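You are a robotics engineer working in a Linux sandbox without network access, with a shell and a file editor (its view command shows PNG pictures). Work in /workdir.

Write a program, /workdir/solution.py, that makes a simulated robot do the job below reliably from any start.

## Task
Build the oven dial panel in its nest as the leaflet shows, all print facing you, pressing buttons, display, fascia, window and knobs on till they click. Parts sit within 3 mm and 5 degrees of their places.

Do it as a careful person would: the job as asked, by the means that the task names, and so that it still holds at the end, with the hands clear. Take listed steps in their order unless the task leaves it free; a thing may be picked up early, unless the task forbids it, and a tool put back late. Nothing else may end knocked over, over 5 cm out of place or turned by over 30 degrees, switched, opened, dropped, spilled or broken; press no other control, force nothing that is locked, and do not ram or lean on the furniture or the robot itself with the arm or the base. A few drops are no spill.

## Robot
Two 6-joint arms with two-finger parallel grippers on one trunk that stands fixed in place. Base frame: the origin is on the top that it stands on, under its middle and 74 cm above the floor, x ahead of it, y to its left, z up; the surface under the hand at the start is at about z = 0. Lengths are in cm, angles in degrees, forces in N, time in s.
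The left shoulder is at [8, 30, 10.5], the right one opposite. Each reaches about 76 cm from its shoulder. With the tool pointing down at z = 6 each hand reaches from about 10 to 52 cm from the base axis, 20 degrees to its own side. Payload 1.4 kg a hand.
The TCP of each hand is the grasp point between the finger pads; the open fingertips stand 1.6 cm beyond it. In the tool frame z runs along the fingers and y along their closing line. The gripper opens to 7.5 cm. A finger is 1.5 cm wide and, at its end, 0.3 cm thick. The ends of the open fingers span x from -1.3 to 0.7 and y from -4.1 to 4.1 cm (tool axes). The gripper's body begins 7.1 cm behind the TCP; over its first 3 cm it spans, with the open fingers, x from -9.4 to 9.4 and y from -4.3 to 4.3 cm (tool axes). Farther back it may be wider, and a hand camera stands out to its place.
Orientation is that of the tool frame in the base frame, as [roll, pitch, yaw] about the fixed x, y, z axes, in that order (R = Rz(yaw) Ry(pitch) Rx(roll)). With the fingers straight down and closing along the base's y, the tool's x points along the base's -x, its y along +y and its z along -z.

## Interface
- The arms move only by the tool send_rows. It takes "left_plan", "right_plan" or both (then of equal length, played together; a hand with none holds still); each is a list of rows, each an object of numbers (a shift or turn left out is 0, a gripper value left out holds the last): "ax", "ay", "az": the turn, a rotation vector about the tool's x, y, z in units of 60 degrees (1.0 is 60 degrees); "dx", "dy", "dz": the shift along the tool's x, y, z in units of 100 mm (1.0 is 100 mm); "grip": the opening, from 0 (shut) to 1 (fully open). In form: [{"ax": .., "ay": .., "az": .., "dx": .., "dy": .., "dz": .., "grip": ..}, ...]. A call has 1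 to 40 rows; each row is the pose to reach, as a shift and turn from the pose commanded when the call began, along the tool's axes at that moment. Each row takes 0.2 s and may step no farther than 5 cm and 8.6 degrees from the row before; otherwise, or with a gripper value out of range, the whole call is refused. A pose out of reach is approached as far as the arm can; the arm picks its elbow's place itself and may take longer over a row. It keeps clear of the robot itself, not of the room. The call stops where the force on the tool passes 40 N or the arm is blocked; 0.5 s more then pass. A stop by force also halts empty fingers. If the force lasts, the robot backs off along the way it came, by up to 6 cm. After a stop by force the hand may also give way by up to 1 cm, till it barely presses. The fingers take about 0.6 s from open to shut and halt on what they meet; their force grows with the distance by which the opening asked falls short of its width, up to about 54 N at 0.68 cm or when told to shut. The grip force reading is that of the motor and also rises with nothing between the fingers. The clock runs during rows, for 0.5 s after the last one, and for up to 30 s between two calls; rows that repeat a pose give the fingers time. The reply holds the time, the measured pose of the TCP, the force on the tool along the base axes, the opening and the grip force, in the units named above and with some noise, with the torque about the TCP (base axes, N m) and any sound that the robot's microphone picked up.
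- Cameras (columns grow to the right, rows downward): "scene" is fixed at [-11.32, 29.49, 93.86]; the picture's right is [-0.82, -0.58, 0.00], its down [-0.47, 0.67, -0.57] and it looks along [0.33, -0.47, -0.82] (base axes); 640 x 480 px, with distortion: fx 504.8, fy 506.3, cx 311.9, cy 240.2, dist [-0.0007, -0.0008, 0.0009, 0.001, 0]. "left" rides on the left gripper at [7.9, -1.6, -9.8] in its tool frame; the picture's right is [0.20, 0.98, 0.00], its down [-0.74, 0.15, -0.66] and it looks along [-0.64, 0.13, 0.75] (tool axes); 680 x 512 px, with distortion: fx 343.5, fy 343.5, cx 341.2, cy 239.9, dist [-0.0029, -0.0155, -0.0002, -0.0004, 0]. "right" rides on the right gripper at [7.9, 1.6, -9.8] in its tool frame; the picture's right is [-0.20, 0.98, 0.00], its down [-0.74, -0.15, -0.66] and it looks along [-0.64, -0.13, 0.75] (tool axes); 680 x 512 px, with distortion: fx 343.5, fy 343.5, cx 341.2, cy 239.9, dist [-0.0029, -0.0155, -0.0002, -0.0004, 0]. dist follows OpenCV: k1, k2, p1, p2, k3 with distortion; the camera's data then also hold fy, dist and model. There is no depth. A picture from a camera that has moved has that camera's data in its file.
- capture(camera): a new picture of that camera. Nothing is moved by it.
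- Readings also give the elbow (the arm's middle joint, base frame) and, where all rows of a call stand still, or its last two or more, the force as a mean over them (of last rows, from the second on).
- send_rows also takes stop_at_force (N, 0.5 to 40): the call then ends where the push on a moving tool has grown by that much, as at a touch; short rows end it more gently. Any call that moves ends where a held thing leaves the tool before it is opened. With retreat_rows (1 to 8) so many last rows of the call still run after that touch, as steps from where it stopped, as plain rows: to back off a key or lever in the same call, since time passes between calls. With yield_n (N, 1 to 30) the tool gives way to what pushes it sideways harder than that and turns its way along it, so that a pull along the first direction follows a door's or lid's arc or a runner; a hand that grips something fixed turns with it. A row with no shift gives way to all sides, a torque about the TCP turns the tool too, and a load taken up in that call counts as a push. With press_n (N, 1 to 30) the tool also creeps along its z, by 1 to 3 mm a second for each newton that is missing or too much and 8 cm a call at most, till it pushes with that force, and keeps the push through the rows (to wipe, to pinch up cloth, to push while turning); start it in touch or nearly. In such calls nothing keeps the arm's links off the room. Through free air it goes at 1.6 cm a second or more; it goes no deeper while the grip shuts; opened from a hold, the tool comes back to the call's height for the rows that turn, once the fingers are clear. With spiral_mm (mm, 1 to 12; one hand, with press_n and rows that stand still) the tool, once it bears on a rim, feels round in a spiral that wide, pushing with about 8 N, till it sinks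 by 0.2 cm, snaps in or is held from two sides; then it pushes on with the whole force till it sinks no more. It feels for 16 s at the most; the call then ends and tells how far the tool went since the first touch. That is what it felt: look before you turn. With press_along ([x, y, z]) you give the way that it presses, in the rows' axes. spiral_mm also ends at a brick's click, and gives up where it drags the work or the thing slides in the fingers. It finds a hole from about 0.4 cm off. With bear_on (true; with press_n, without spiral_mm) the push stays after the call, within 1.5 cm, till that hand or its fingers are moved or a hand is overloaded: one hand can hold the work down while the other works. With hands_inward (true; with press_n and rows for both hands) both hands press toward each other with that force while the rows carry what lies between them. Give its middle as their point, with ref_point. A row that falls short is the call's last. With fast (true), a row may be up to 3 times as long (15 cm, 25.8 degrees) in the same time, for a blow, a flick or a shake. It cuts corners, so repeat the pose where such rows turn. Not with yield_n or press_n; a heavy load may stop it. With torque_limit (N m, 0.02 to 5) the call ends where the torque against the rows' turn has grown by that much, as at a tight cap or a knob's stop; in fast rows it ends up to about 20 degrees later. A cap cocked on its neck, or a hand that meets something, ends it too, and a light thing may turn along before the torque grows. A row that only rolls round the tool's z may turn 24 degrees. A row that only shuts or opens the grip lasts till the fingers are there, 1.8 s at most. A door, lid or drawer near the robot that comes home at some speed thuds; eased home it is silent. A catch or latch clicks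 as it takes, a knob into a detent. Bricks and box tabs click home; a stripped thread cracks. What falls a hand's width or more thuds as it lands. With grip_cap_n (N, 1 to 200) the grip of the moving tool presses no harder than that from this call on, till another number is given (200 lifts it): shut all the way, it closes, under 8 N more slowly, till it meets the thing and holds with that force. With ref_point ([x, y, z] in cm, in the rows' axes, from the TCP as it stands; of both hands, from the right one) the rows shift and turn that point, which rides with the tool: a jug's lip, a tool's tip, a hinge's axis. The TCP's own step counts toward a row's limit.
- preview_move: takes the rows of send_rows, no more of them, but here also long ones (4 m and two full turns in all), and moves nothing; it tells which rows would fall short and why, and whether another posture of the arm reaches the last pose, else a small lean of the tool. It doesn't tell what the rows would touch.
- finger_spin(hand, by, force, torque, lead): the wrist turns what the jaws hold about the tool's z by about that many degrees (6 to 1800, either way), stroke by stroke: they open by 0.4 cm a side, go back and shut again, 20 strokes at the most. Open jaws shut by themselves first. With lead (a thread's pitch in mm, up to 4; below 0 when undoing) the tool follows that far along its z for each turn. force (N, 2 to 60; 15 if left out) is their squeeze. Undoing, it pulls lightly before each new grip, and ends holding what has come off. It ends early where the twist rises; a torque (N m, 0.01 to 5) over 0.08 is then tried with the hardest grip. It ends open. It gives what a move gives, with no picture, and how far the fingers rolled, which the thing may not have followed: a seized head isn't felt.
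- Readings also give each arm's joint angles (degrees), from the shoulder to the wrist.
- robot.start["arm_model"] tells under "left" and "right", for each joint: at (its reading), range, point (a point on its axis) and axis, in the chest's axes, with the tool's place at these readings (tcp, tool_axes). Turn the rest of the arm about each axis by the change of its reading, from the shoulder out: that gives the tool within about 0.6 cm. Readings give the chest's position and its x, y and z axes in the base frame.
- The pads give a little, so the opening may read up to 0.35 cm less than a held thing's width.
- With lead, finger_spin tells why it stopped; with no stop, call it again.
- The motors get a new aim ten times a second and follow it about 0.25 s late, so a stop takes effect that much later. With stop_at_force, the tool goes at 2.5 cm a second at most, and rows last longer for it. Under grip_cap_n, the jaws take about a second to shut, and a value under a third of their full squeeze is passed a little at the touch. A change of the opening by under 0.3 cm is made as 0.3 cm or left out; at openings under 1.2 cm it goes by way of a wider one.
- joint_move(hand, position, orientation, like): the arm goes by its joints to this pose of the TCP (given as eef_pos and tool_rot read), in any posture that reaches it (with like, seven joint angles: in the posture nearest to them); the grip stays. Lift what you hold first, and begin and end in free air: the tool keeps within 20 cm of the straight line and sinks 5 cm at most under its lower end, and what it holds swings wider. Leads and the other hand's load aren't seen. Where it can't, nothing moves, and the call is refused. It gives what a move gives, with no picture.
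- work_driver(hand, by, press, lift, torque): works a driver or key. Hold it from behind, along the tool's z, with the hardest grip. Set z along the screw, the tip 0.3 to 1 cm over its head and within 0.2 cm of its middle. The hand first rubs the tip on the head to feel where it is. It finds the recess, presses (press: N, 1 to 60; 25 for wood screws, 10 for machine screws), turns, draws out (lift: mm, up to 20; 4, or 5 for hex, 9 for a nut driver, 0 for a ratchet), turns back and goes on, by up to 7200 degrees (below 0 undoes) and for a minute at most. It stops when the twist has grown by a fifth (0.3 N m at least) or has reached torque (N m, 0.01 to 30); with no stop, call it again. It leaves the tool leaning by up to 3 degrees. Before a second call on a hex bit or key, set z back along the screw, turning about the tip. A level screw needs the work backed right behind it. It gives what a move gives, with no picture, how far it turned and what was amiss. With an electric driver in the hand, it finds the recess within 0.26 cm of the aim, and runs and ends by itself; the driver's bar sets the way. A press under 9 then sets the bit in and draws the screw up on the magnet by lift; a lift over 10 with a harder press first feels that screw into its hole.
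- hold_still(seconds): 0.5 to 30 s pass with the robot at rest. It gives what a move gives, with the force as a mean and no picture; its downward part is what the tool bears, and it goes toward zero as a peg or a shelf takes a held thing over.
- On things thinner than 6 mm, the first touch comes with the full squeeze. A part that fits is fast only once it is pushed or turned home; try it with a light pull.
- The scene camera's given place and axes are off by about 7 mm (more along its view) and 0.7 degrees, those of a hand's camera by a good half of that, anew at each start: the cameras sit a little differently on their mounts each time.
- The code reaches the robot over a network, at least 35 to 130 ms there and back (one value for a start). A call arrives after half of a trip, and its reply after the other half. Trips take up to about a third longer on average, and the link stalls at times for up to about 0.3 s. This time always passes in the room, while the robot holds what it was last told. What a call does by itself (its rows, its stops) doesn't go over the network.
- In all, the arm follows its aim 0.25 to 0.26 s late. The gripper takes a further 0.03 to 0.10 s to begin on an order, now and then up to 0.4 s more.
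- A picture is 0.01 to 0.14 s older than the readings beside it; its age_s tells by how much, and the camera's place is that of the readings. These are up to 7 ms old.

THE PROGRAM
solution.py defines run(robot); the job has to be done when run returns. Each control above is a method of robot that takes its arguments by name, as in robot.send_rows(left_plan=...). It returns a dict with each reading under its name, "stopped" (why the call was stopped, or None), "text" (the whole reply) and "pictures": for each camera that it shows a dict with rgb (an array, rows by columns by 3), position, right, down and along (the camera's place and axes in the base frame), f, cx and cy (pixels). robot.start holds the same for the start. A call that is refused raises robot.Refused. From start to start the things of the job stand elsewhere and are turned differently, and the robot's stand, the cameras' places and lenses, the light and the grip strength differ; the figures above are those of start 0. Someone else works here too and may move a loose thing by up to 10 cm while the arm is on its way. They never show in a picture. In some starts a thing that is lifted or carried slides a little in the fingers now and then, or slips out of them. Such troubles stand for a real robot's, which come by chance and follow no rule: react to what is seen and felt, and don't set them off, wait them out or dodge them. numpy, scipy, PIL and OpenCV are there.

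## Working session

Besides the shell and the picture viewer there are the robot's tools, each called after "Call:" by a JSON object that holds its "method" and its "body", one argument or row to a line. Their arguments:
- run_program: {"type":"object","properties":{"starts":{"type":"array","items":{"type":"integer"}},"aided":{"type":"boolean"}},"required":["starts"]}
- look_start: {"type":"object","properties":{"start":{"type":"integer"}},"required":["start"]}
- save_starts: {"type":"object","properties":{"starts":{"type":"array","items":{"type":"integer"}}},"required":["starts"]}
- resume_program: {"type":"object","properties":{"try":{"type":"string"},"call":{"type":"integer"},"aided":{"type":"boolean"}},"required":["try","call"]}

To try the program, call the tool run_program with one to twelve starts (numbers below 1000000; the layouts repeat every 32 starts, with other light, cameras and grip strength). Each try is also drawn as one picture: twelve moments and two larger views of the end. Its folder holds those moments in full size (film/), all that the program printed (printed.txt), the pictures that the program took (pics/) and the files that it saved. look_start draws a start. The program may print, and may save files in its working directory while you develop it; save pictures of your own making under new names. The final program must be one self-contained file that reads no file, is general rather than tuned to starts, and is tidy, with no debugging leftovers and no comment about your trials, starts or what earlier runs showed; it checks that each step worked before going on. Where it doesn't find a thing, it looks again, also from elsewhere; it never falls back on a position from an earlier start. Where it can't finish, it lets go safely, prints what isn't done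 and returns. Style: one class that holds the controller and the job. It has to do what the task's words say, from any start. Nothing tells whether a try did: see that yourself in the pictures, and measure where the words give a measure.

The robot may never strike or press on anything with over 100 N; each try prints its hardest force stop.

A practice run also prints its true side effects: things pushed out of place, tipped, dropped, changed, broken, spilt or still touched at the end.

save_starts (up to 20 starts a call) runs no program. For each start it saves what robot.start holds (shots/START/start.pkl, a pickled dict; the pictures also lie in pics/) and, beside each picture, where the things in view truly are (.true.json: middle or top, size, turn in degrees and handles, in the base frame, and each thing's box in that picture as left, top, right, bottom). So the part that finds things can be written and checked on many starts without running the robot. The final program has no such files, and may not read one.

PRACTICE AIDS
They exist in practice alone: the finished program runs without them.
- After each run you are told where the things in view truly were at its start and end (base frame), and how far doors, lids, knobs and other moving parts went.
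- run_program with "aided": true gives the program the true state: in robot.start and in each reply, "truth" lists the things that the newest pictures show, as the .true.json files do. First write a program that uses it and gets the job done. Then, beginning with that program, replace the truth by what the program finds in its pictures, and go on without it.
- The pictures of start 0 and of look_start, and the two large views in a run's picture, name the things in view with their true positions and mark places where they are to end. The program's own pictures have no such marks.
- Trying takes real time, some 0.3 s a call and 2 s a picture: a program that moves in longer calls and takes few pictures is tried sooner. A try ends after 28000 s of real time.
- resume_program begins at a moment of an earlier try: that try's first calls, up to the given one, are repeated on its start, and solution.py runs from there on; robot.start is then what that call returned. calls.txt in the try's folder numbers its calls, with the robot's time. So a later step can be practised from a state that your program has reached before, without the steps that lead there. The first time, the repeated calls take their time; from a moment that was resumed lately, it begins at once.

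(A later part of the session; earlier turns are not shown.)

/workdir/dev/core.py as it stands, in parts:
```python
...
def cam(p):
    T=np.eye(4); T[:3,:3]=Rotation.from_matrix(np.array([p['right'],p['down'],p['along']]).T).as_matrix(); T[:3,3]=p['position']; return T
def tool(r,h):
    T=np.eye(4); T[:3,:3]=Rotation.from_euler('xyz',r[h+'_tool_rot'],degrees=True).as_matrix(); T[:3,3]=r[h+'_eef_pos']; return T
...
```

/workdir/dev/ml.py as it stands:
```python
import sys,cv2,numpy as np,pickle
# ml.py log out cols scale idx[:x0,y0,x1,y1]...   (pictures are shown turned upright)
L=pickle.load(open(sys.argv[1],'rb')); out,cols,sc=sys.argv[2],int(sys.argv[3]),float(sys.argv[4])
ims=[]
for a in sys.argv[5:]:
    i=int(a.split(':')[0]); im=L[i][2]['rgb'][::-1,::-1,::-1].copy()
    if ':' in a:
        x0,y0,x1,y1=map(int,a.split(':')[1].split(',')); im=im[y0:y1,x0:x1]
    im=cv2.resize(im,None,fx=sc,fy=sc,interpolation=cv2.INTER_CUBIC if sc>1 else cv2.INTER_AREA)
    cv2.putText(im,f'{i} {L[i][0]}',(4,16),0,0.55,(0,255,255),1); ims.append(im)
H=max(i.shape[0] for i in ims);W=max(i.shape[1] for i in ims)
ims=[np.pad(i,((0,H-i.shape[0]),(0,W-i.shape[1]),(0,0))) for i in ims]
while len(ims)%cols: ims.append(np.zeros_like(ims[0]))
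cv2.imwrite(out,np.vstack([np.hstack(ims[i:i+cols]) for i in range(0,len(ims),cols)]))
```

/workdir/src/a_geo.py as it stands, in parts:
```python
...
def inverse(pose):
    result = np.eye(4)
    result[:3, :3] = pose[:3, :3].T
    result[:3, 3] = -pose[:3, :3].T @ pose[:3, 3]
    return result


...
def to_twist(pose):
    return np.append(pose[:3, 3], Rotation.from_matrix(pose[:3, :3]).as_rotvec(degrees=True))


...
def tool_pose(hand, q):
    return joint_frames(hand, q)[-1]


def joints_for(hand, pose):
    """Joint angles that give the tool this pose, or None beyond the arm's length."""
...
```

View /workdir/view/a.png

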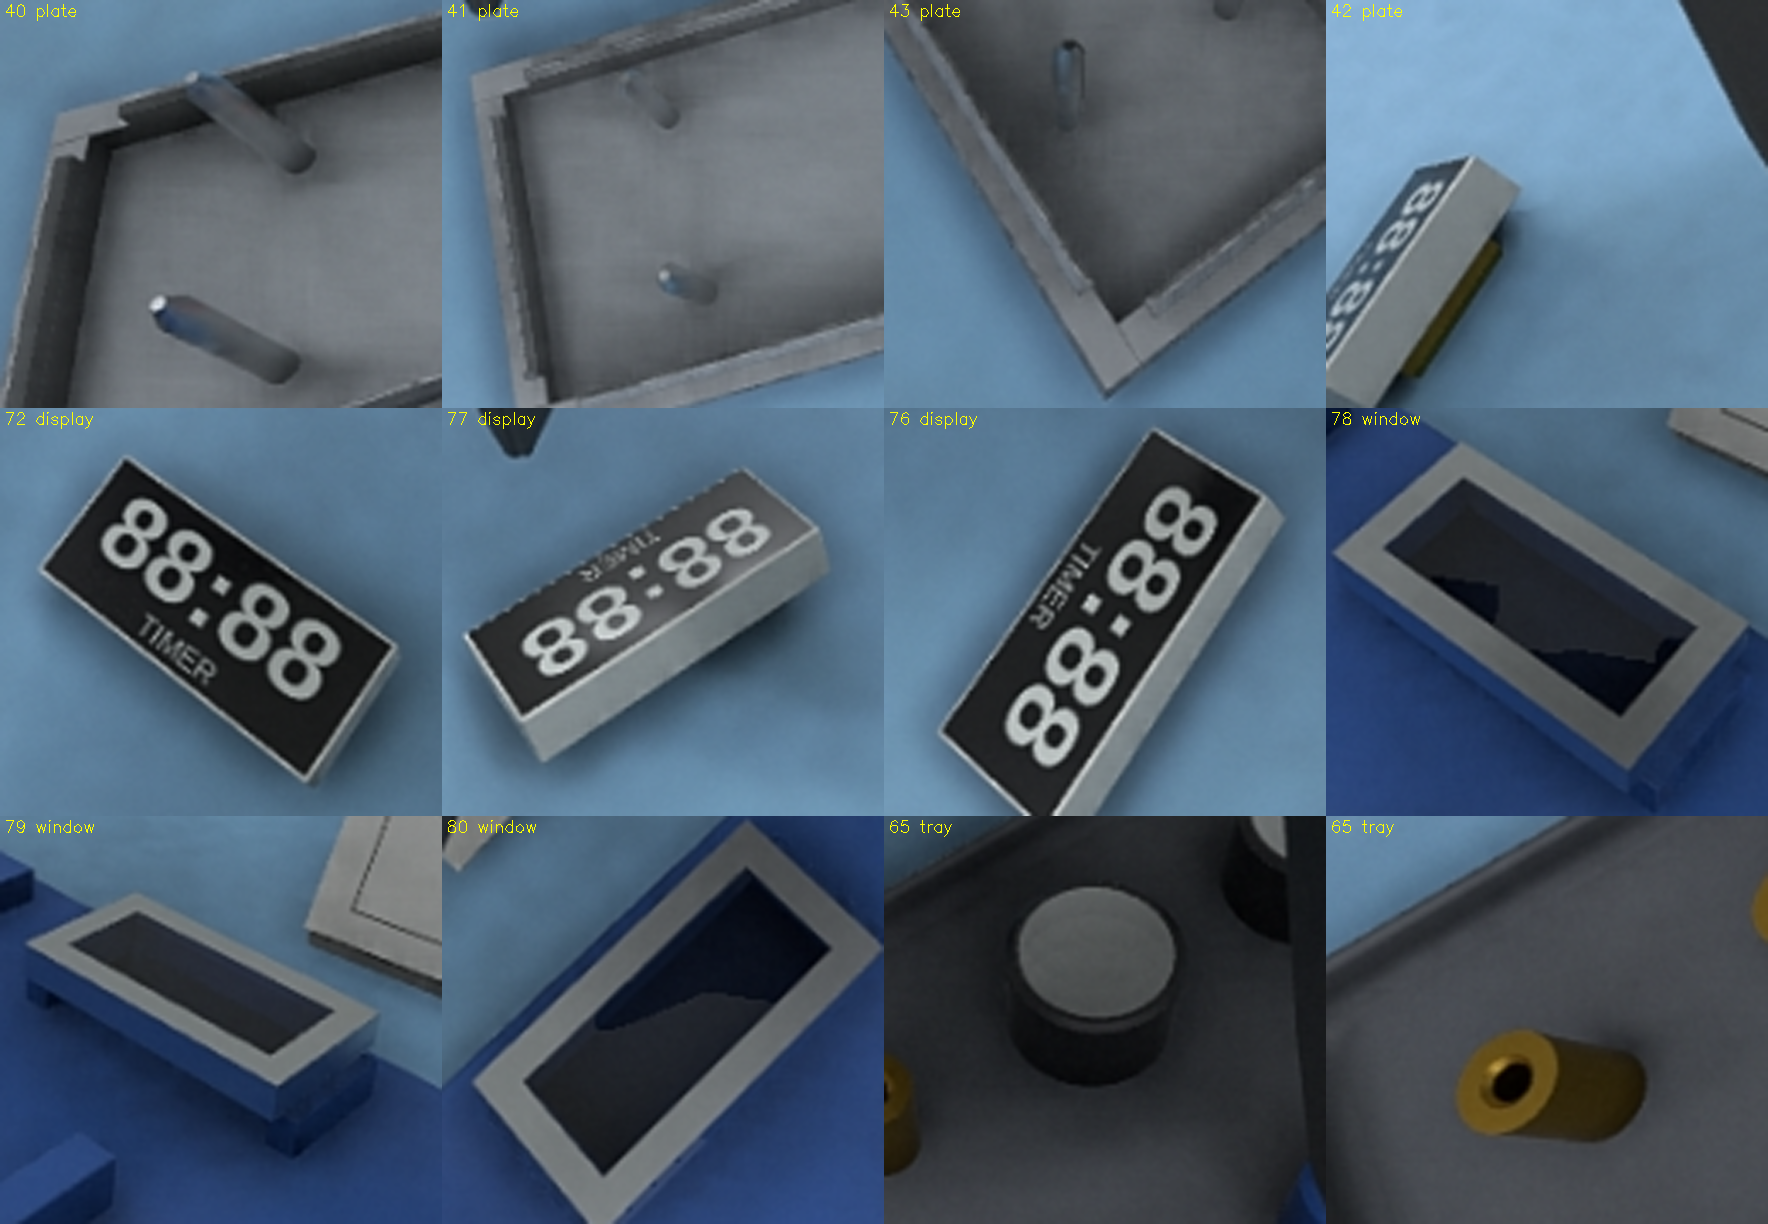

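```bash
cd /workdir/dev; cat > t_v.py <<'E'
from core import *
for run in ('005_start0','006_start3','006_start8'):
    L=pickle.load(open(f'../runs/{run}/log.pkl','rb')); seen={}
    for l in L:
        for t in l[4] or []:
            if any(k in t['name'] for k in('tray','rest','leaflet','nest','window')): seen[t['name']]=t
    for t in seen.values(): print(run,t)
l=L[70]; h=l[1]; M={h:inverse(tool(l[3],h))@cam(l[2])}; print(h,M[h])
for q in ([0,5,85,65,-24,90],[0,0,80,70,-24,90],[0,10,70,75,-28,100],[0,-5,85,75,-30,90],[0,5,70,80,-30,110],[0,5,85,65,24,90]):
    T=tool_pose('right',np.array(q,float)); C=T@M[h]; pts=[]
    for u,v in((0,0),(680,0),(340,0),(340,200),(0,300),(680,300)):
        d=C[:3,:3]@[(u-341)/343,(v-240)/343,1]; pts.append((C[:3,3]-d*C[2,3]/d[2])[:2]-[6,-30])
    print(q,'tcp',T[:3,3]-[6,-30,0],'cam',C[:3,3]-[6,-30,0],np.round(pts).tolist())
E
python t_v.py
```

```text
006_start3 {'name': 'display window', 'centre': [43.3, 50.0, 1.4], 'size': [5.8, 3.0, 0.9], 'yaw': -90.0, 'tilt': 0, 'foot_top_z': [1.0, 1.9]}
right [[-0.2  -0.74 -0.64  7.94]
 [ 0.98 -0.15 -0.13  1.66]
 [-0.   -0.66  0.75 -9.76]
 [ 0.    0.    0.    1.  ]]
[0, 5, 85, 65, -24, 90] tcp [ 37.59 -10.78  23.95] cam [ 30.95 -14.06  34.25] [[115.0, -49.0], [24.0, -18.0], [48.0, -27.0], [52.0, -7.0], [210.0, 20.0], [22.0, 3.0]]
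[0, 0, 80, 70, -24, 90] tcp [ 35.49 -10.78  29.05] cam [ 27.98 -14.06  38.73] [[153.0, -64.0], [23.0, -19.0], [52.0, -29.0], [57.0, -6.0], [408.0, 57.0], [21.0, 5.0]]
[0, 10, 70, 75, -28, 100] tcp [ 38.84 -11.63  28.81] cam [ 33.35 -14.21  39.96] [[126.0, -47.0], [22.0, -26.0], [52.0, -32.0], [53.0, -9.0], [162.0, 22.0], [18.0, -1.0]]
[0, -5, 85, 75, -30, 90] tcp [ 31.07 -12.13  29.2 ] cam [ 24.31 -14.12  39.75] [[131.0, -68.0], [15.0, -23.0], [44.0, -34.0], [49.0, -11.0], [218.0, 10.0], [15.0, 2.0]]
[0, 5, 70, 80, -30, 110] tcp [ 36.12 -11.9   31.69] cam [ 31.89 -13.97  43.47] [[121.0, -38.0], [17.0, -34.0], [51.0, -35.0], [48.0, -11.0], [127.0, 24.0], [10.0, -6.0]]
[0, 5, 85, 65, 24, 90] tcp [39.11  2.74 20.7 ] cam [35.2  -8.47 25.15] [[92.0, 9.0], [27.0, 7.0], [48.0, 8.0], [54.0, 41.0], [-151.0, -132.0], [3.0, 48.0]]
```

```bash
cd /workdir; cat > dev/e6.py <<'E'
import pickle
def tool(r,h):
    T=np.eye(4); T[:3,:3]=Rotation.from_euler('xyz',r[h+'_tool_rot'],degrees=True).as_matrix(); T[:3,3]=r[h+'_eef_pos']; return T
PIC=[]
def run(robot):
    try: go(robot)
    finally: pickle.dump(PIC,open('log.pkl','wb'))
def go(robot):
    H=('left','right'); aim={h:tool(robot.start,h) for h in H}; st=Record(r={k:v for k,v in robot.start.items() if k not in('pictures','truth')})
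    def move(goals,grip):
        q0={h:joints_for(h,aim[h]) for h in goals}
        n=max(int(max(abs(goals[h]-q0[h]).sum()/8,1))+1 for h in goals); ts=[min(1,i/n) for i in range(1,n+3)]
        while ts:
            plans={}
            for h in goals:
                P=[tool_pose(h,q0[h]+(goals[h]-q0[h])*t) for t in ts[:40]]
                plans[h+'_plan']=[dict(zip(('dx','dy','dz','ax','ay','az'),map(float,to_twist(inverse(aim[h])@p)/[10,10,10,60,60,60])),grip=grip) for p in P]; aim[h]=P[-1]
            r=robot.send_rows(**plans); ts=ts[40:]; st.r={k:v for k,v in r.items() if k not in('pictures','truth')}
            if r['stopped'] or 'reach' in r['text']: print(r['text'][-200:])
    def cap(h,tag):
        r=robot.capture(camera=h); PIC.append((tag,h,r['pictures'][h],st.r,r.get('truth')))
    for h in H: PIC.append(('start',h,robot.start['pictures'][h],st.r,robot.start['truth']))
    def post(h,az):
        s=1 if h=='right' else -1; return np.array([s*az,8,72,85,-26*s,90*s],float)
    move({h:post(h,-25) for h in H},1.0)
    for h in H: cap(h,'open')
    for az in (-55,-25,5):
        move({h:post(h,az) for h in H},0.0)
        for h in H: cap(h,'s%d'%az)
    for h in H:
        for az in (35,65): move({h:post(h,az)},0.0); cap(h,'s%d'%az)
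        move({h:post(h,-25)},0.0)
E
cat src/a_geo.py dev/e6.py > solution.py
```

```text
(no output)
```

Call:
{"method": "run_program", "body": {
  "starts": [2,7,11,14,16,24,26,29],
  "aided": true
}}

```text
start 2: the program ran to its end; ended at 25 s after 22 calls; force stops 0; side effects: none; picture: runs/010_start2/film.png
truly, at the start (base frame, cm): grey back plate middle [16.6, 50.6, 1.4], turned 136.0 degrees; dial board middle [43.0, 68.0, 1.9], turned 169.0 degrees; brass spacer middle [22.8, 1.0, 1.3], turned -69.0 degrees; brass spacer middle [24.1, -2.5, 1.3], turned -69.0 degrees; brass spacer middle [25.5, -6.1, 1.3], turned -69.0 degrees; brass spacer middle [26.8, -9.6, 1.3], turned -69.0 degrees; red button middle [22.2, -12.0, 1.3], turned -69.0 degrees; orange button middle [17.9, -0.8, 1.3], turned -69.0 degrees; yellow button middle [25.1, -19.5, 1.3], turned -69.0 degrees; white button middle [20.8, -8.3, 1.3], turned -69.0 degrees; blue button middle [23.6, -15.8, 1.3], turned -69.0 degrees; green button middle [19.3, -4.6, 1.3], turned -69.0 degrees; silver-topped knob middle [28.3, -13.4, 1.3], turned -69.0 degrees; silver-topped knob middle [30.0, -17.8, 1.3], turned -69.0 degrees; black fascia middle [50.9, -15.4, 1.7], turned -66.0 degrees; display window middle [40.0, 50.2, 1.4], turned -91.0 degrees
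truly, at the end (base frame, cm): grey back plate middle [16.6, 50.6, 1.4], turned 136.0 degrees; dial board middle [43.0, 68.0, 1.9], turned 169.0 degrees; brass spacer middle [22.8, 1.0, 1.3], turned -69.0 degrees; brass spacer middle [24.1, -2.5, 1.3], turned -69.0 degrees; brass spacer middle [25.5, -6.1, 1.3], turned -69.0 degrees; brass spacer middle [26.8, -9.6, 1.3], turned -69.0 degrees; red button middle [22.2, -12.0, 1.3], turned -69.0 degrees; orange button middle [17.9, -0.8, 1.3], turned -69.0 degrees; yellow button middle [25.1, -19.5, 1.3], turned -69.0 degrees; white button middle [20.8, -8.3, 1.3], turned -69.0 degrees; blue button middle [23.6, -15.8, 1.3], turned -69.0 degrees; green button middle [19.3, -4.6, 1.3], turned -69.0 degrees; silver-topped knob middle [28.3, -13.4, 1.3], turned -69.0 degrees; silver-topped knob middle [30.0, -17.8, 1.3], turned -69.0 degrees; black fascia middle [50.9, -15.4, 1.7], turned -66.0 degrees; display window middle [40.0, 50.2, 1.4], turned -91.0 degrees

start 7: the program ran to its end; ended at 26 s after 22 calls; force stops 0; side effects: none; picture: runs/010_start7/film.png
truly, at the start (base frame, cm): grey back plate middle [18.2, 45.6, 1.4], turned -77.0 degrees; dial board middle [21.8, 15.7, 2.3], turned 133.0 degrees; brass spacer middle [25.0, -10.4, 1.3], turned -90.0 degrees; brass spacer middle [25.0, -14.2, 1.3], turned -90.0 degrees; brass spacer middle [24.9, -18.0, 1.3], turned -90.0 degrees; brass spacer middle [24.9, -21.8, 1.3], turned -90.0 degrees; red button middle [19.7, -22.4, 1.3], turned -90.0 degrees; orange button middle [19.8, -10.4, 1.3], turned -90.0 degrees; yellow button middle [19.7, -30.4, 1.3], turned -90.0 degrees; white button middle [19.7, -18.4, 1.3],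 turned -90.0 degrees; blue button middle [19.7, -26.4, 1.3], turned -90.0 degrees; green button middle [19.8, -14.4, 1.3], turned -90.0 degrees; silver-topped knob middle [24.9, -25.9, 1.3], turned -90.0 degrees; silver-topped knob middle [24.9, -30.6, 1.3], turned -90.0 degrees; digit display middle [30.9, 31.6, 0.8], turned 85.0 degrees; black fascia middle [47.7, -26.0, 1.7], turned -69.0 degrees
truly, at the end (base frame, cm): grey back plate middle [18.2, 45.6, 1.4], turned -77.0 degrees; dial board middle [21.8, 15.7, 2.3], turned 133.0 degrees; brass spacer middle [25.0, -10.4, 1.3], turned -90.0 degrees; brass spacer middle [25.0, -14.2, 1.3], turned -90.0 degrees; brass spacer middle [24.9, -18.0, 1.3], turned -90.0 degrees; brass spacer middle [24.9, -21.8, 1.3], turned -90.0 degrees; red button middle [19.7, -22.4, 1.3], turned -90.0 degrees; orange button middle [19.8, -10.4, 1.3], turned -90.0 degrees; yellow button middle [19.7, -30.4, 1.3], turned -90.0 degrees; white button middle [19.7, -18.4, 1.3], turned -90.0 degrees; blue button middle [19.7, -26.4, 1.3], turned -90.0 degrees; green button middle [19.8, -14.4, 1.3], turned -90.0 degrees; silver-topped knob middle [24.9, -25.9, 1.3], turned -90.0 degrees; silver-topped knob middle [24.9, -30.6, 1.3], turned -90.0 degrees; digit display middle [30.9, 31.6, 0.8], turned 85.0 degrees; black fascia middle [47.7, -26.0, 1.7], turned -69.0 degrees

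start 11: the program ran to its end; ended at 26 s after 22 calls; force stops 0; side effects: none; picture: runs/010_start11/film.png
truly, at the start (base frame, cm): grey back plate middle [14.5, 57.1, 1.4], turned 79.0 degrees; dial board middle [27.4, 36.4, 3.1], turned -177.0 degrees; brass spacer middle [26.9, 1.4, 1.3], turned -119.0 degrees; brass spacer middle [25.0, -1.9, 1.3], turned -119.0 degrees; brass spacer middle [23.2, -5.2, 1.3], turned -119.0 degrees; brass spacer middle [21.3, -8.5, 1.3], turned -119.0 degrees; red button middle [16.5, -6.5, 1.3], turned -119.0 degrees; orange button middle [22.3, 3.9, 1.3], turned -119.0 degrees; yellow button middle [12.6, -13.5, 1.3], turned -119.0 degrees; white button middle [18.4, -3.0, 1.3], turned -119.0 degrees; blue button middle [14.5, -10.0, 1.3], turned -119.0 degrees; green button middle [20.4, 0.5, 1.3], turned -119.0 degrees; silver-topped knob middle [19.3, -12.1, 1.3], turned -119.0 degrees; silver-topped knob middle [17.0, -16.2, 1.3], turned -119.0 degrees; digit display middle [39.5, 60.7, 0.8], turned 90.0 degrees; black fascia middle [47.7, -9.6, 1.7], turned 3.0 degrees
truly, at the end (base frame, cm): grey back plate middle [14.5, 57.1, 1.4], turned 79.0 degrees; dial board middle [27.4, 36.4, 3.1], turned -177.0 degrees; brass spacer middle [26.9, 1.4, 1.3], turned -119.0 degrees; brass spacer middle [25.0, -1.9, 1.3], turned -119.0 degrees; brass spacer middle [23.2, -5.2, 1.3], turned -119.0 degrees; brass spacer middle [21.3, -8.5, 1.3], turned -119.0 degrees; red button middle [16.5, -6.5, 1.3], turned -119.0 degrees; orange button middle [22.3, 3.9, 1.3], turned -119.0 degrees; yellow button middle [12.6, -13.5, 1.3], turned -119.0 degrees; white button middle [18.4, -3.0, 1.3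], turned -119.0 degrees; blue button middle [14.5, -10.0, 1.3], turned -119.0 degrees; green button middle [20.4, 0.5, 1.3], turned -119.0 degrees; silver-topped knob middle [19.3, -12.1, 1.3], turned -119.0 degrees; silver-topped knob middle [17.0, -16.2, 1.3], turned -119.0 degrees; digit display middle [39.5, 60.7, 0.8], turned 90.0 degrees; black fascia middle [47.7, -9.6, 1.7], turned 3.0 degrees

start 14: the program ran to its end; ended at 27 s after 22 calls; force stops 0; side effects: none; picture: runs/010_start14/film.png
truly, at the start (base frame, cm): grey back plate middle [16.1, 7.2, 1.4], turned 90.0 degrees; dial board middle [31.3, 14.8, 1.9], turned 72.0 degrees; brass spacer middle [27.3, -46.4, 1.3], turned -88.0 degrees; brass spacer middle [27.4, -50.2, 1.3], turned -88.0 degrees; brass spacer middle [27.5, -54.0, 1.3], turned -88.0 degrees; brass spacer middle [27.6, -57.8, 1.3], turned -88.0 degrees; red button middle [22.4, -58.6, 1.3], turned -88.0 degrees; orange button middle [22.1, -46.6, 1.3], turned -88.0 degrees; yellow button middle [22.6, -66.6, 1.3], turned -88.0 degrees; white button middle [22.3, -54.6, 1.3], turned -88.0 degrees; blue button middle [22.5, -62.6, 1.3], turned -88.0 degrees; green button middle [22.2, -50.6, 1.3], turned -88.0 degrees; silver-topped knob middle [27.7, -61.9, 1.3], turned -88.0 degrees; silver-topped knob middle [27.8, -66.6, 1.3], turned -88.0 degrees; digit display middle [11.7, -13.6, 0.6], turned 161.0 degrees; black fascia middle [16.6, -78.3, 1.7], turned -2.0 degrees
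truly, at the end (base frame, cm): grey back plate middle [16.1, 7.2, 1.4], turned 90.0 degrees; dial board middle [31.3, 14.8, 1.9], turned 72.0 degrees; brass spacer middle [27.3, -46.4, 1.3], turned -88.0 degrees; brass spacer middle [27.4, -50.2, 1.3], turned -88.0 degrees; brass spacer middle [27.5, -54.0, 1.3], turned -88.0 degrees; brass spacer middle [27.6, -57.8, 1.3], turned -88.0 degrees; red button middle [22.4, -58.6, 1.3], turned -88.0 degrees; orange button middle [22.1, -46.6, 1.3], turned -88.0 degrees; yellow button middle [22.6, -66.6, 1.3], turned -88.0 degrees; white button middle [22.3, -54.6, 1.3], turned -88.0 degrees; blue button middle [22.5, -62.6, 1.3], turned -88.0 degrees; green button middle [22.2, -50.6, 1.3], turned -88.0 degrees; silver-topped knob middle [27.7, -61.9, 1.3], turned -88.0 degrees; silver-topped knob middle [27.8, -66.6, 1.3], turned -88.0 degrees; digit display middle [11.7, -13.6, 0.6], turned 161.0 degrees; black fascia middle [16.6, -78.3, 1.7], turned -2.0 degrees

start 16: the program ran to its end; ended at 25 s after 22 calls; force stops 0; side effects: none; picture: runs/010_start16/film.png
truly, at the start (base frame, cm): grey back plate middle [26.5, 56.0, 1.4], turned -90.0 degrees; dial board middle [17.6, 53.8, 1.7], turned -101.0 degrees; brass spacer middle [17.9, 4.9, 1.3], turned -62.0 degrees; brass spacer middle [19.7, 1.6, 1.3], turned -62.0 degrees; brass spacer middle [21.5, -1.7, 1.3], turned -62.0 degrees; brass spacer middle [23.3, -5.1, 1.3], turned -62.0 degrees; red button middle [19.0, -8.1, 1.3], turned -62.0 degrees; orange button middle [13.3, 2.5, 1.3], turned -62.0 degrees; yellow button middle [22.8, -15.1, 1.3], turned -62.0 degrees; white button middle [17.1, -4.6, 1.3], turned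 -62.0 degrees; blue button middle [20.9, -11.6, 1.3], turned -62.0 degrees; green button middle [15.2, -1.0, 1.3], turned -62.0 degrees; silver-topped knob middle [25.2, -8.7, 1.3], turned -62.0 degrees; silver-topped knob middle [27.5, -12.8, 1.3], turned -62.0 degrees; digit display middle [37.6, 46.5, 1.3], turned 96.0 degrees; black fascia middle [45.7, -10.7, 1.7], turned 136.0 degrees
truly, at the end (base frame, cm): grey back plate middle [26.5, 56.0, 1.4], turned -90.0 degrees; dial board middle [17.6, 53.8, 1.7], turned -101.0 degrees; brass spacer middle [17.9, 4.9, 1.3], turned -62.0 degrees; brass spacer middle [19.7, 1.6, 1.3], turned -62.0 degrees; brass spacer middle [21.5, -1.7, 1.3], turned -62.0 degrees; brass spacer middle [23.3, -5.1, 1.3], turned -62.0 degrees; red button middle [19.0, -8.1, 1.3], turned -62.0 degrees; orange button middle [13.3, 2.5, 1.3], turned -62.0 degrees; yellow button middle [22.8, -15.1, 1.3], turned -62.0 degrees; white button middle [17.1, -4.6, 1.3], turned -62.0 degrees; blue button middle [20.9, -11.6, 1.3], turned -62.0 degrees; green button middle [15.2, -1.0, 1.3], turned -62.0 degrees; silver-topped knob middle [25.2, -8.7, 1.3], turned -62.0 degrees; silver-topped knob middle [27.5, -12.8, 1.3], turned -62.0 degrees; digit display middle [37.6, 46.5, 1.3], turned 96.0 degrees; black fascia middle [45.7, -10.7, 1.7], turned 136.0 degrees

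start 24: the program ran to its end; ended at 26 s after 22 calls; force stops 0; side effects: none; picture: runs/010_start24/film.png
truly, at the start (base frame, cm): grey back plate middle [14.6, 2.7, 1.4], turned -93.0 degrees; dial board middle [30.3, 30.3, 3.1], turned -77.0 degrees; brass spacer middle [24.9, -30.4, 1.3], turned -81.0 degrees; brass spacer middle [25.6, -34.1, 1.3], turned -81.0 degrees; brass spacer middle [26.2, -37.9, 1.3], turned -81.0 degrees; brass spacer middle [26.8, -41.6, 1.3], turned -81.0 degrees; red button middle [21.7, -43.0, 1.3], turned -81.0 degrees; orange button middle [19.8, -31.2, 1.3], turned -81.0 degrees; yellow button middle [23.0, -50.9, 1.3], turned -81.0 degrees; white button middle [21.1, -39.1, 1.3], turned -81.0 degrees; blue button middle [22.4, -47.0, 1.3], turned -81.0 degrees; green button middle [20.4, -35.1, 1.3], turned -81.0 degrees; silver-topped knob middle [27.4, -45.7, 1.3], turned -81.0 degrees; silver-topped knob middle [28.2, -50.3, 1.3], turned -81.0 degrees; digit display middle [60.2, 23.4, 0.6], turned 174.0 degrees; black fascia middle [50.1, -44.7, 1.7], turned 12.0 degrees
truly, at the end (base frame, cm): grey back plate middle [14.6, 2.7, 1.4], turned -93.0 degrees; dial board middle [30.3, 30.3, 3.1], turned -77.0 degrees; brass spacer middle [24.9, -30.4, 1.3], turned -81.0 degrees; brass spacer middle [25.6, -34.1, 1.3], turned -81.0 degrees; brass spacer middle [26.2, -37.9, 1.3], turned -81.0 degrees; brass spacer middle [26.8, -41.6, 1.3], turned -81.0 degrees; red button middle [21.7, -43.0, 1.3], turned -81.0 degrees; orange button middle [19.8, -31.2, 1.3], turned -81.0 degrees; yellow button middle [23.0, -50.9, 1.3], turned -81.0 degrees; white button middle [21.1, -39.1,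 1.3], turned -81.0 degrees; blue button middle [22.4, -47.0, 1.3], turned -81.0 degrees; green button middle [20.4, -35.1, 1.3], turned -81.0 degrees; silver-topped knob middle [27.4, -45.7, 1.3], turned -81.0 degrees; silver-topped knob middle [28.2, -50.3, 1.3], turned -81.0 degrees; digit display middle [60.2, 23.4, 0.6], turned 174.0 degrees; black fascia middle [50.1, -44.7, 1.7], turned 12.0 degrees

start 26: the program ran to its end; ended at 26 s after 22 calls; force stops 0; side effects: none; picture: runs/010_start26/film.png
truly, at the start (base frame, cm): grey back plate middle [17.4, 18.5, 1.4], turned 93.0 degrees; dial board middle [41.0, 24.4, 2.5], turned -21.0 degrees; brass spacer middle [28.0, -37.5, 1.3], turned -99.0 degrees; brass spacer middle [27.4, -41.3, 1.3], turned -99.0 degrees; brass spacer middle [26.8, -45.0, 1.3], turned -99.0 degrees; brass spacer middle [26.2, -48.8, 1.3], turned -99.0 degrees; red button middle [21.0, -48.6, 1.3], turned -99.0 degrees; orange button middle [22.9, -36.7, 1.3], turned -99.0 degrees; yellow button middle [19.8, -56.5, 1.3], turned -99.0 degrees; white button middle [21.6, -44.6, 1.3], turned -99.0 degrees; blue button middle [20.4, -52.5, 1.3], turned -99.0 degrees; green button middle [22.3, -40.7, 1.3], turned -99.0 degrees; silver-topped knob middle [25.6, -52.8, 1.3], turned -99.0 degrees; silver-topped knob middle [24.9, -57.5, 1.3], turned -99.0 degrees; digit display middle [31.0, -2.1, 1.6], turned -137.0 degrees; black fascia middle [52.1, -51.1, 1.7], turned -165.0 degrees
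truly, at the end (base frame, cm): grey back plate middle [17.4, 18.5, 1.4], turned 93.0 degrees; dial board middle [41.0, 24.4, 2.5], turned -21.0 degrees; brass spacer middle [28.0, -37.5, 1.3], turned -99.0 degrees; brass spacer middle [27.4, -41.3, 1.3], turned -99.0 degrees; brass spacer middle [26.8, -45.0, 1.3], turned -99.0 degrees; brass spacer middle [26.2, -48.8, 1.3], turned -99.0 degrees; red button middle [21.0, -48.6, 1.3], turned -99.0 degrees; orange button middle [22.9, -36.7, 1.3], turned -99.0 degrees; yellow button middle [19.8, -56.5, 1.3], turned -99.0 degrees; white button middle [21.6, -44.6, 1.3], turned -99.0 degrees; blue button middle [20.4, -52.5, 1.3], turned -99.0 degrees; green button middle [22.3, -40.7, 1.3], turned -99.0 degrees; silver-topped knob middle [25.6, -52.8, 1.3], turned -99.0 degrees; silver-topped knob middle [24.9, -57.5, 1.3], turned -99.0 degrees; digit display middle [31.0, -2.1, 1.6], turned -137.0 degrees; black fascia middle [52.1, -51.1, 1.7], turned -165.0 degrees

start 29: the program ran to its end; ended at 25 s after 22 calls; force stops 0; side effects: none; picture: runs/010_start29/film.png
truly, at the start (base frame, cm): grey back plate middle [22.5, 7.1, 1.4], turned -76.0 degrees; dial board middle [22.0, -20.2, 2.3], turned 124.0 degrees; brass spacer middle [27.0, -52.7, 1.3], turned -118.0 degrees; brass spacer middle [25.2, -56.1, 1.3], turned -118.0 degrees; brass spacer middle [23.4, -59.4, 1.3], turned -118.0 degrees; brass spacer middle [21.6, -62.8, 1.3], turned -118.0 degrees; red button middle [16.8, -60.9, 1.3], turned -118.0 degrees; orange button middle [22.4, -50.3, 1.3], turned -118.0 degrees; yellow button middle [13.0, -67.9, 1.3], turned -118.0 degrees; white button middle [18.6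, -57.3, 1.3], turned -118.0 degrees; blue button middle [14.9, -64.4, 1.3], turned -118.0 degrees; green button middle [20.5, -53.8, 1.3], turned -118.0 degrees; silver-topped knob middle [19.7, -66.4, 1.3], turned -118.0 degrees; silver-topped knob middle [17.5, -70.5, 1.3], turned -118.0 degrees; digit display middle [33.1, 2.5, 1.3], turned -62.0 degrees; black fascia middle [53.1, -60.3, 1.7], turned 53.0 degrees
truly, at the end (base frame, cm): grey back plate middle [22.5, 7.1, 1.4], turned -76.0 degrees; dial board middle [22.0, -20.2, 2.3], turned 124.0 degrees; brass spacer middle [27.0, -52.7, 1.3], turned -118.0 degrees; brass spacer middle [25.2, -56.1, 1.3], turned -118.0 degrees; brass spacer middle [23.4, -59.4, 1.3], turned -118.0 degrees; brass spacer middle [21.6, -62.8, 1.3], turned -118.0 degrees; red button middle [16.8, -60.9, 1.3], turned -118.0 degrees; orange button middle [22.4, -50.3, 1.3], turned -118.0 degrees; yellow button middle [13.0, -67.9, 1.3], turned -118.0 degrees; white button middle [18.6, -57.3, 1.3], turned -118.0 degrees; blue button middle [14.9, -64.4, 1.3], turned -118.0 degrees; green button middle [20.5, -53.8, 1.3], turned -118.0 degrees; silver-topped knob middle [19.7, -66.4, 1.3], turned -118.0 degrees; silver-topped knob middle [17.5, -70.5, 1.3], turned -118.0 degrees; digit display middle [33.1, 2.5, 1.3], turned -62.0 degrees; black fascia middle [53.1, -60.3, 1.7], turned 53.0 degrees
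```

```bash
cd /workdir; python dev/ml.py runs/010_start7/log.pkl view/a.png 4 0.68 4 6 8 10 11 13 12 9 7 5 2 3
```

```text
(no output)
```

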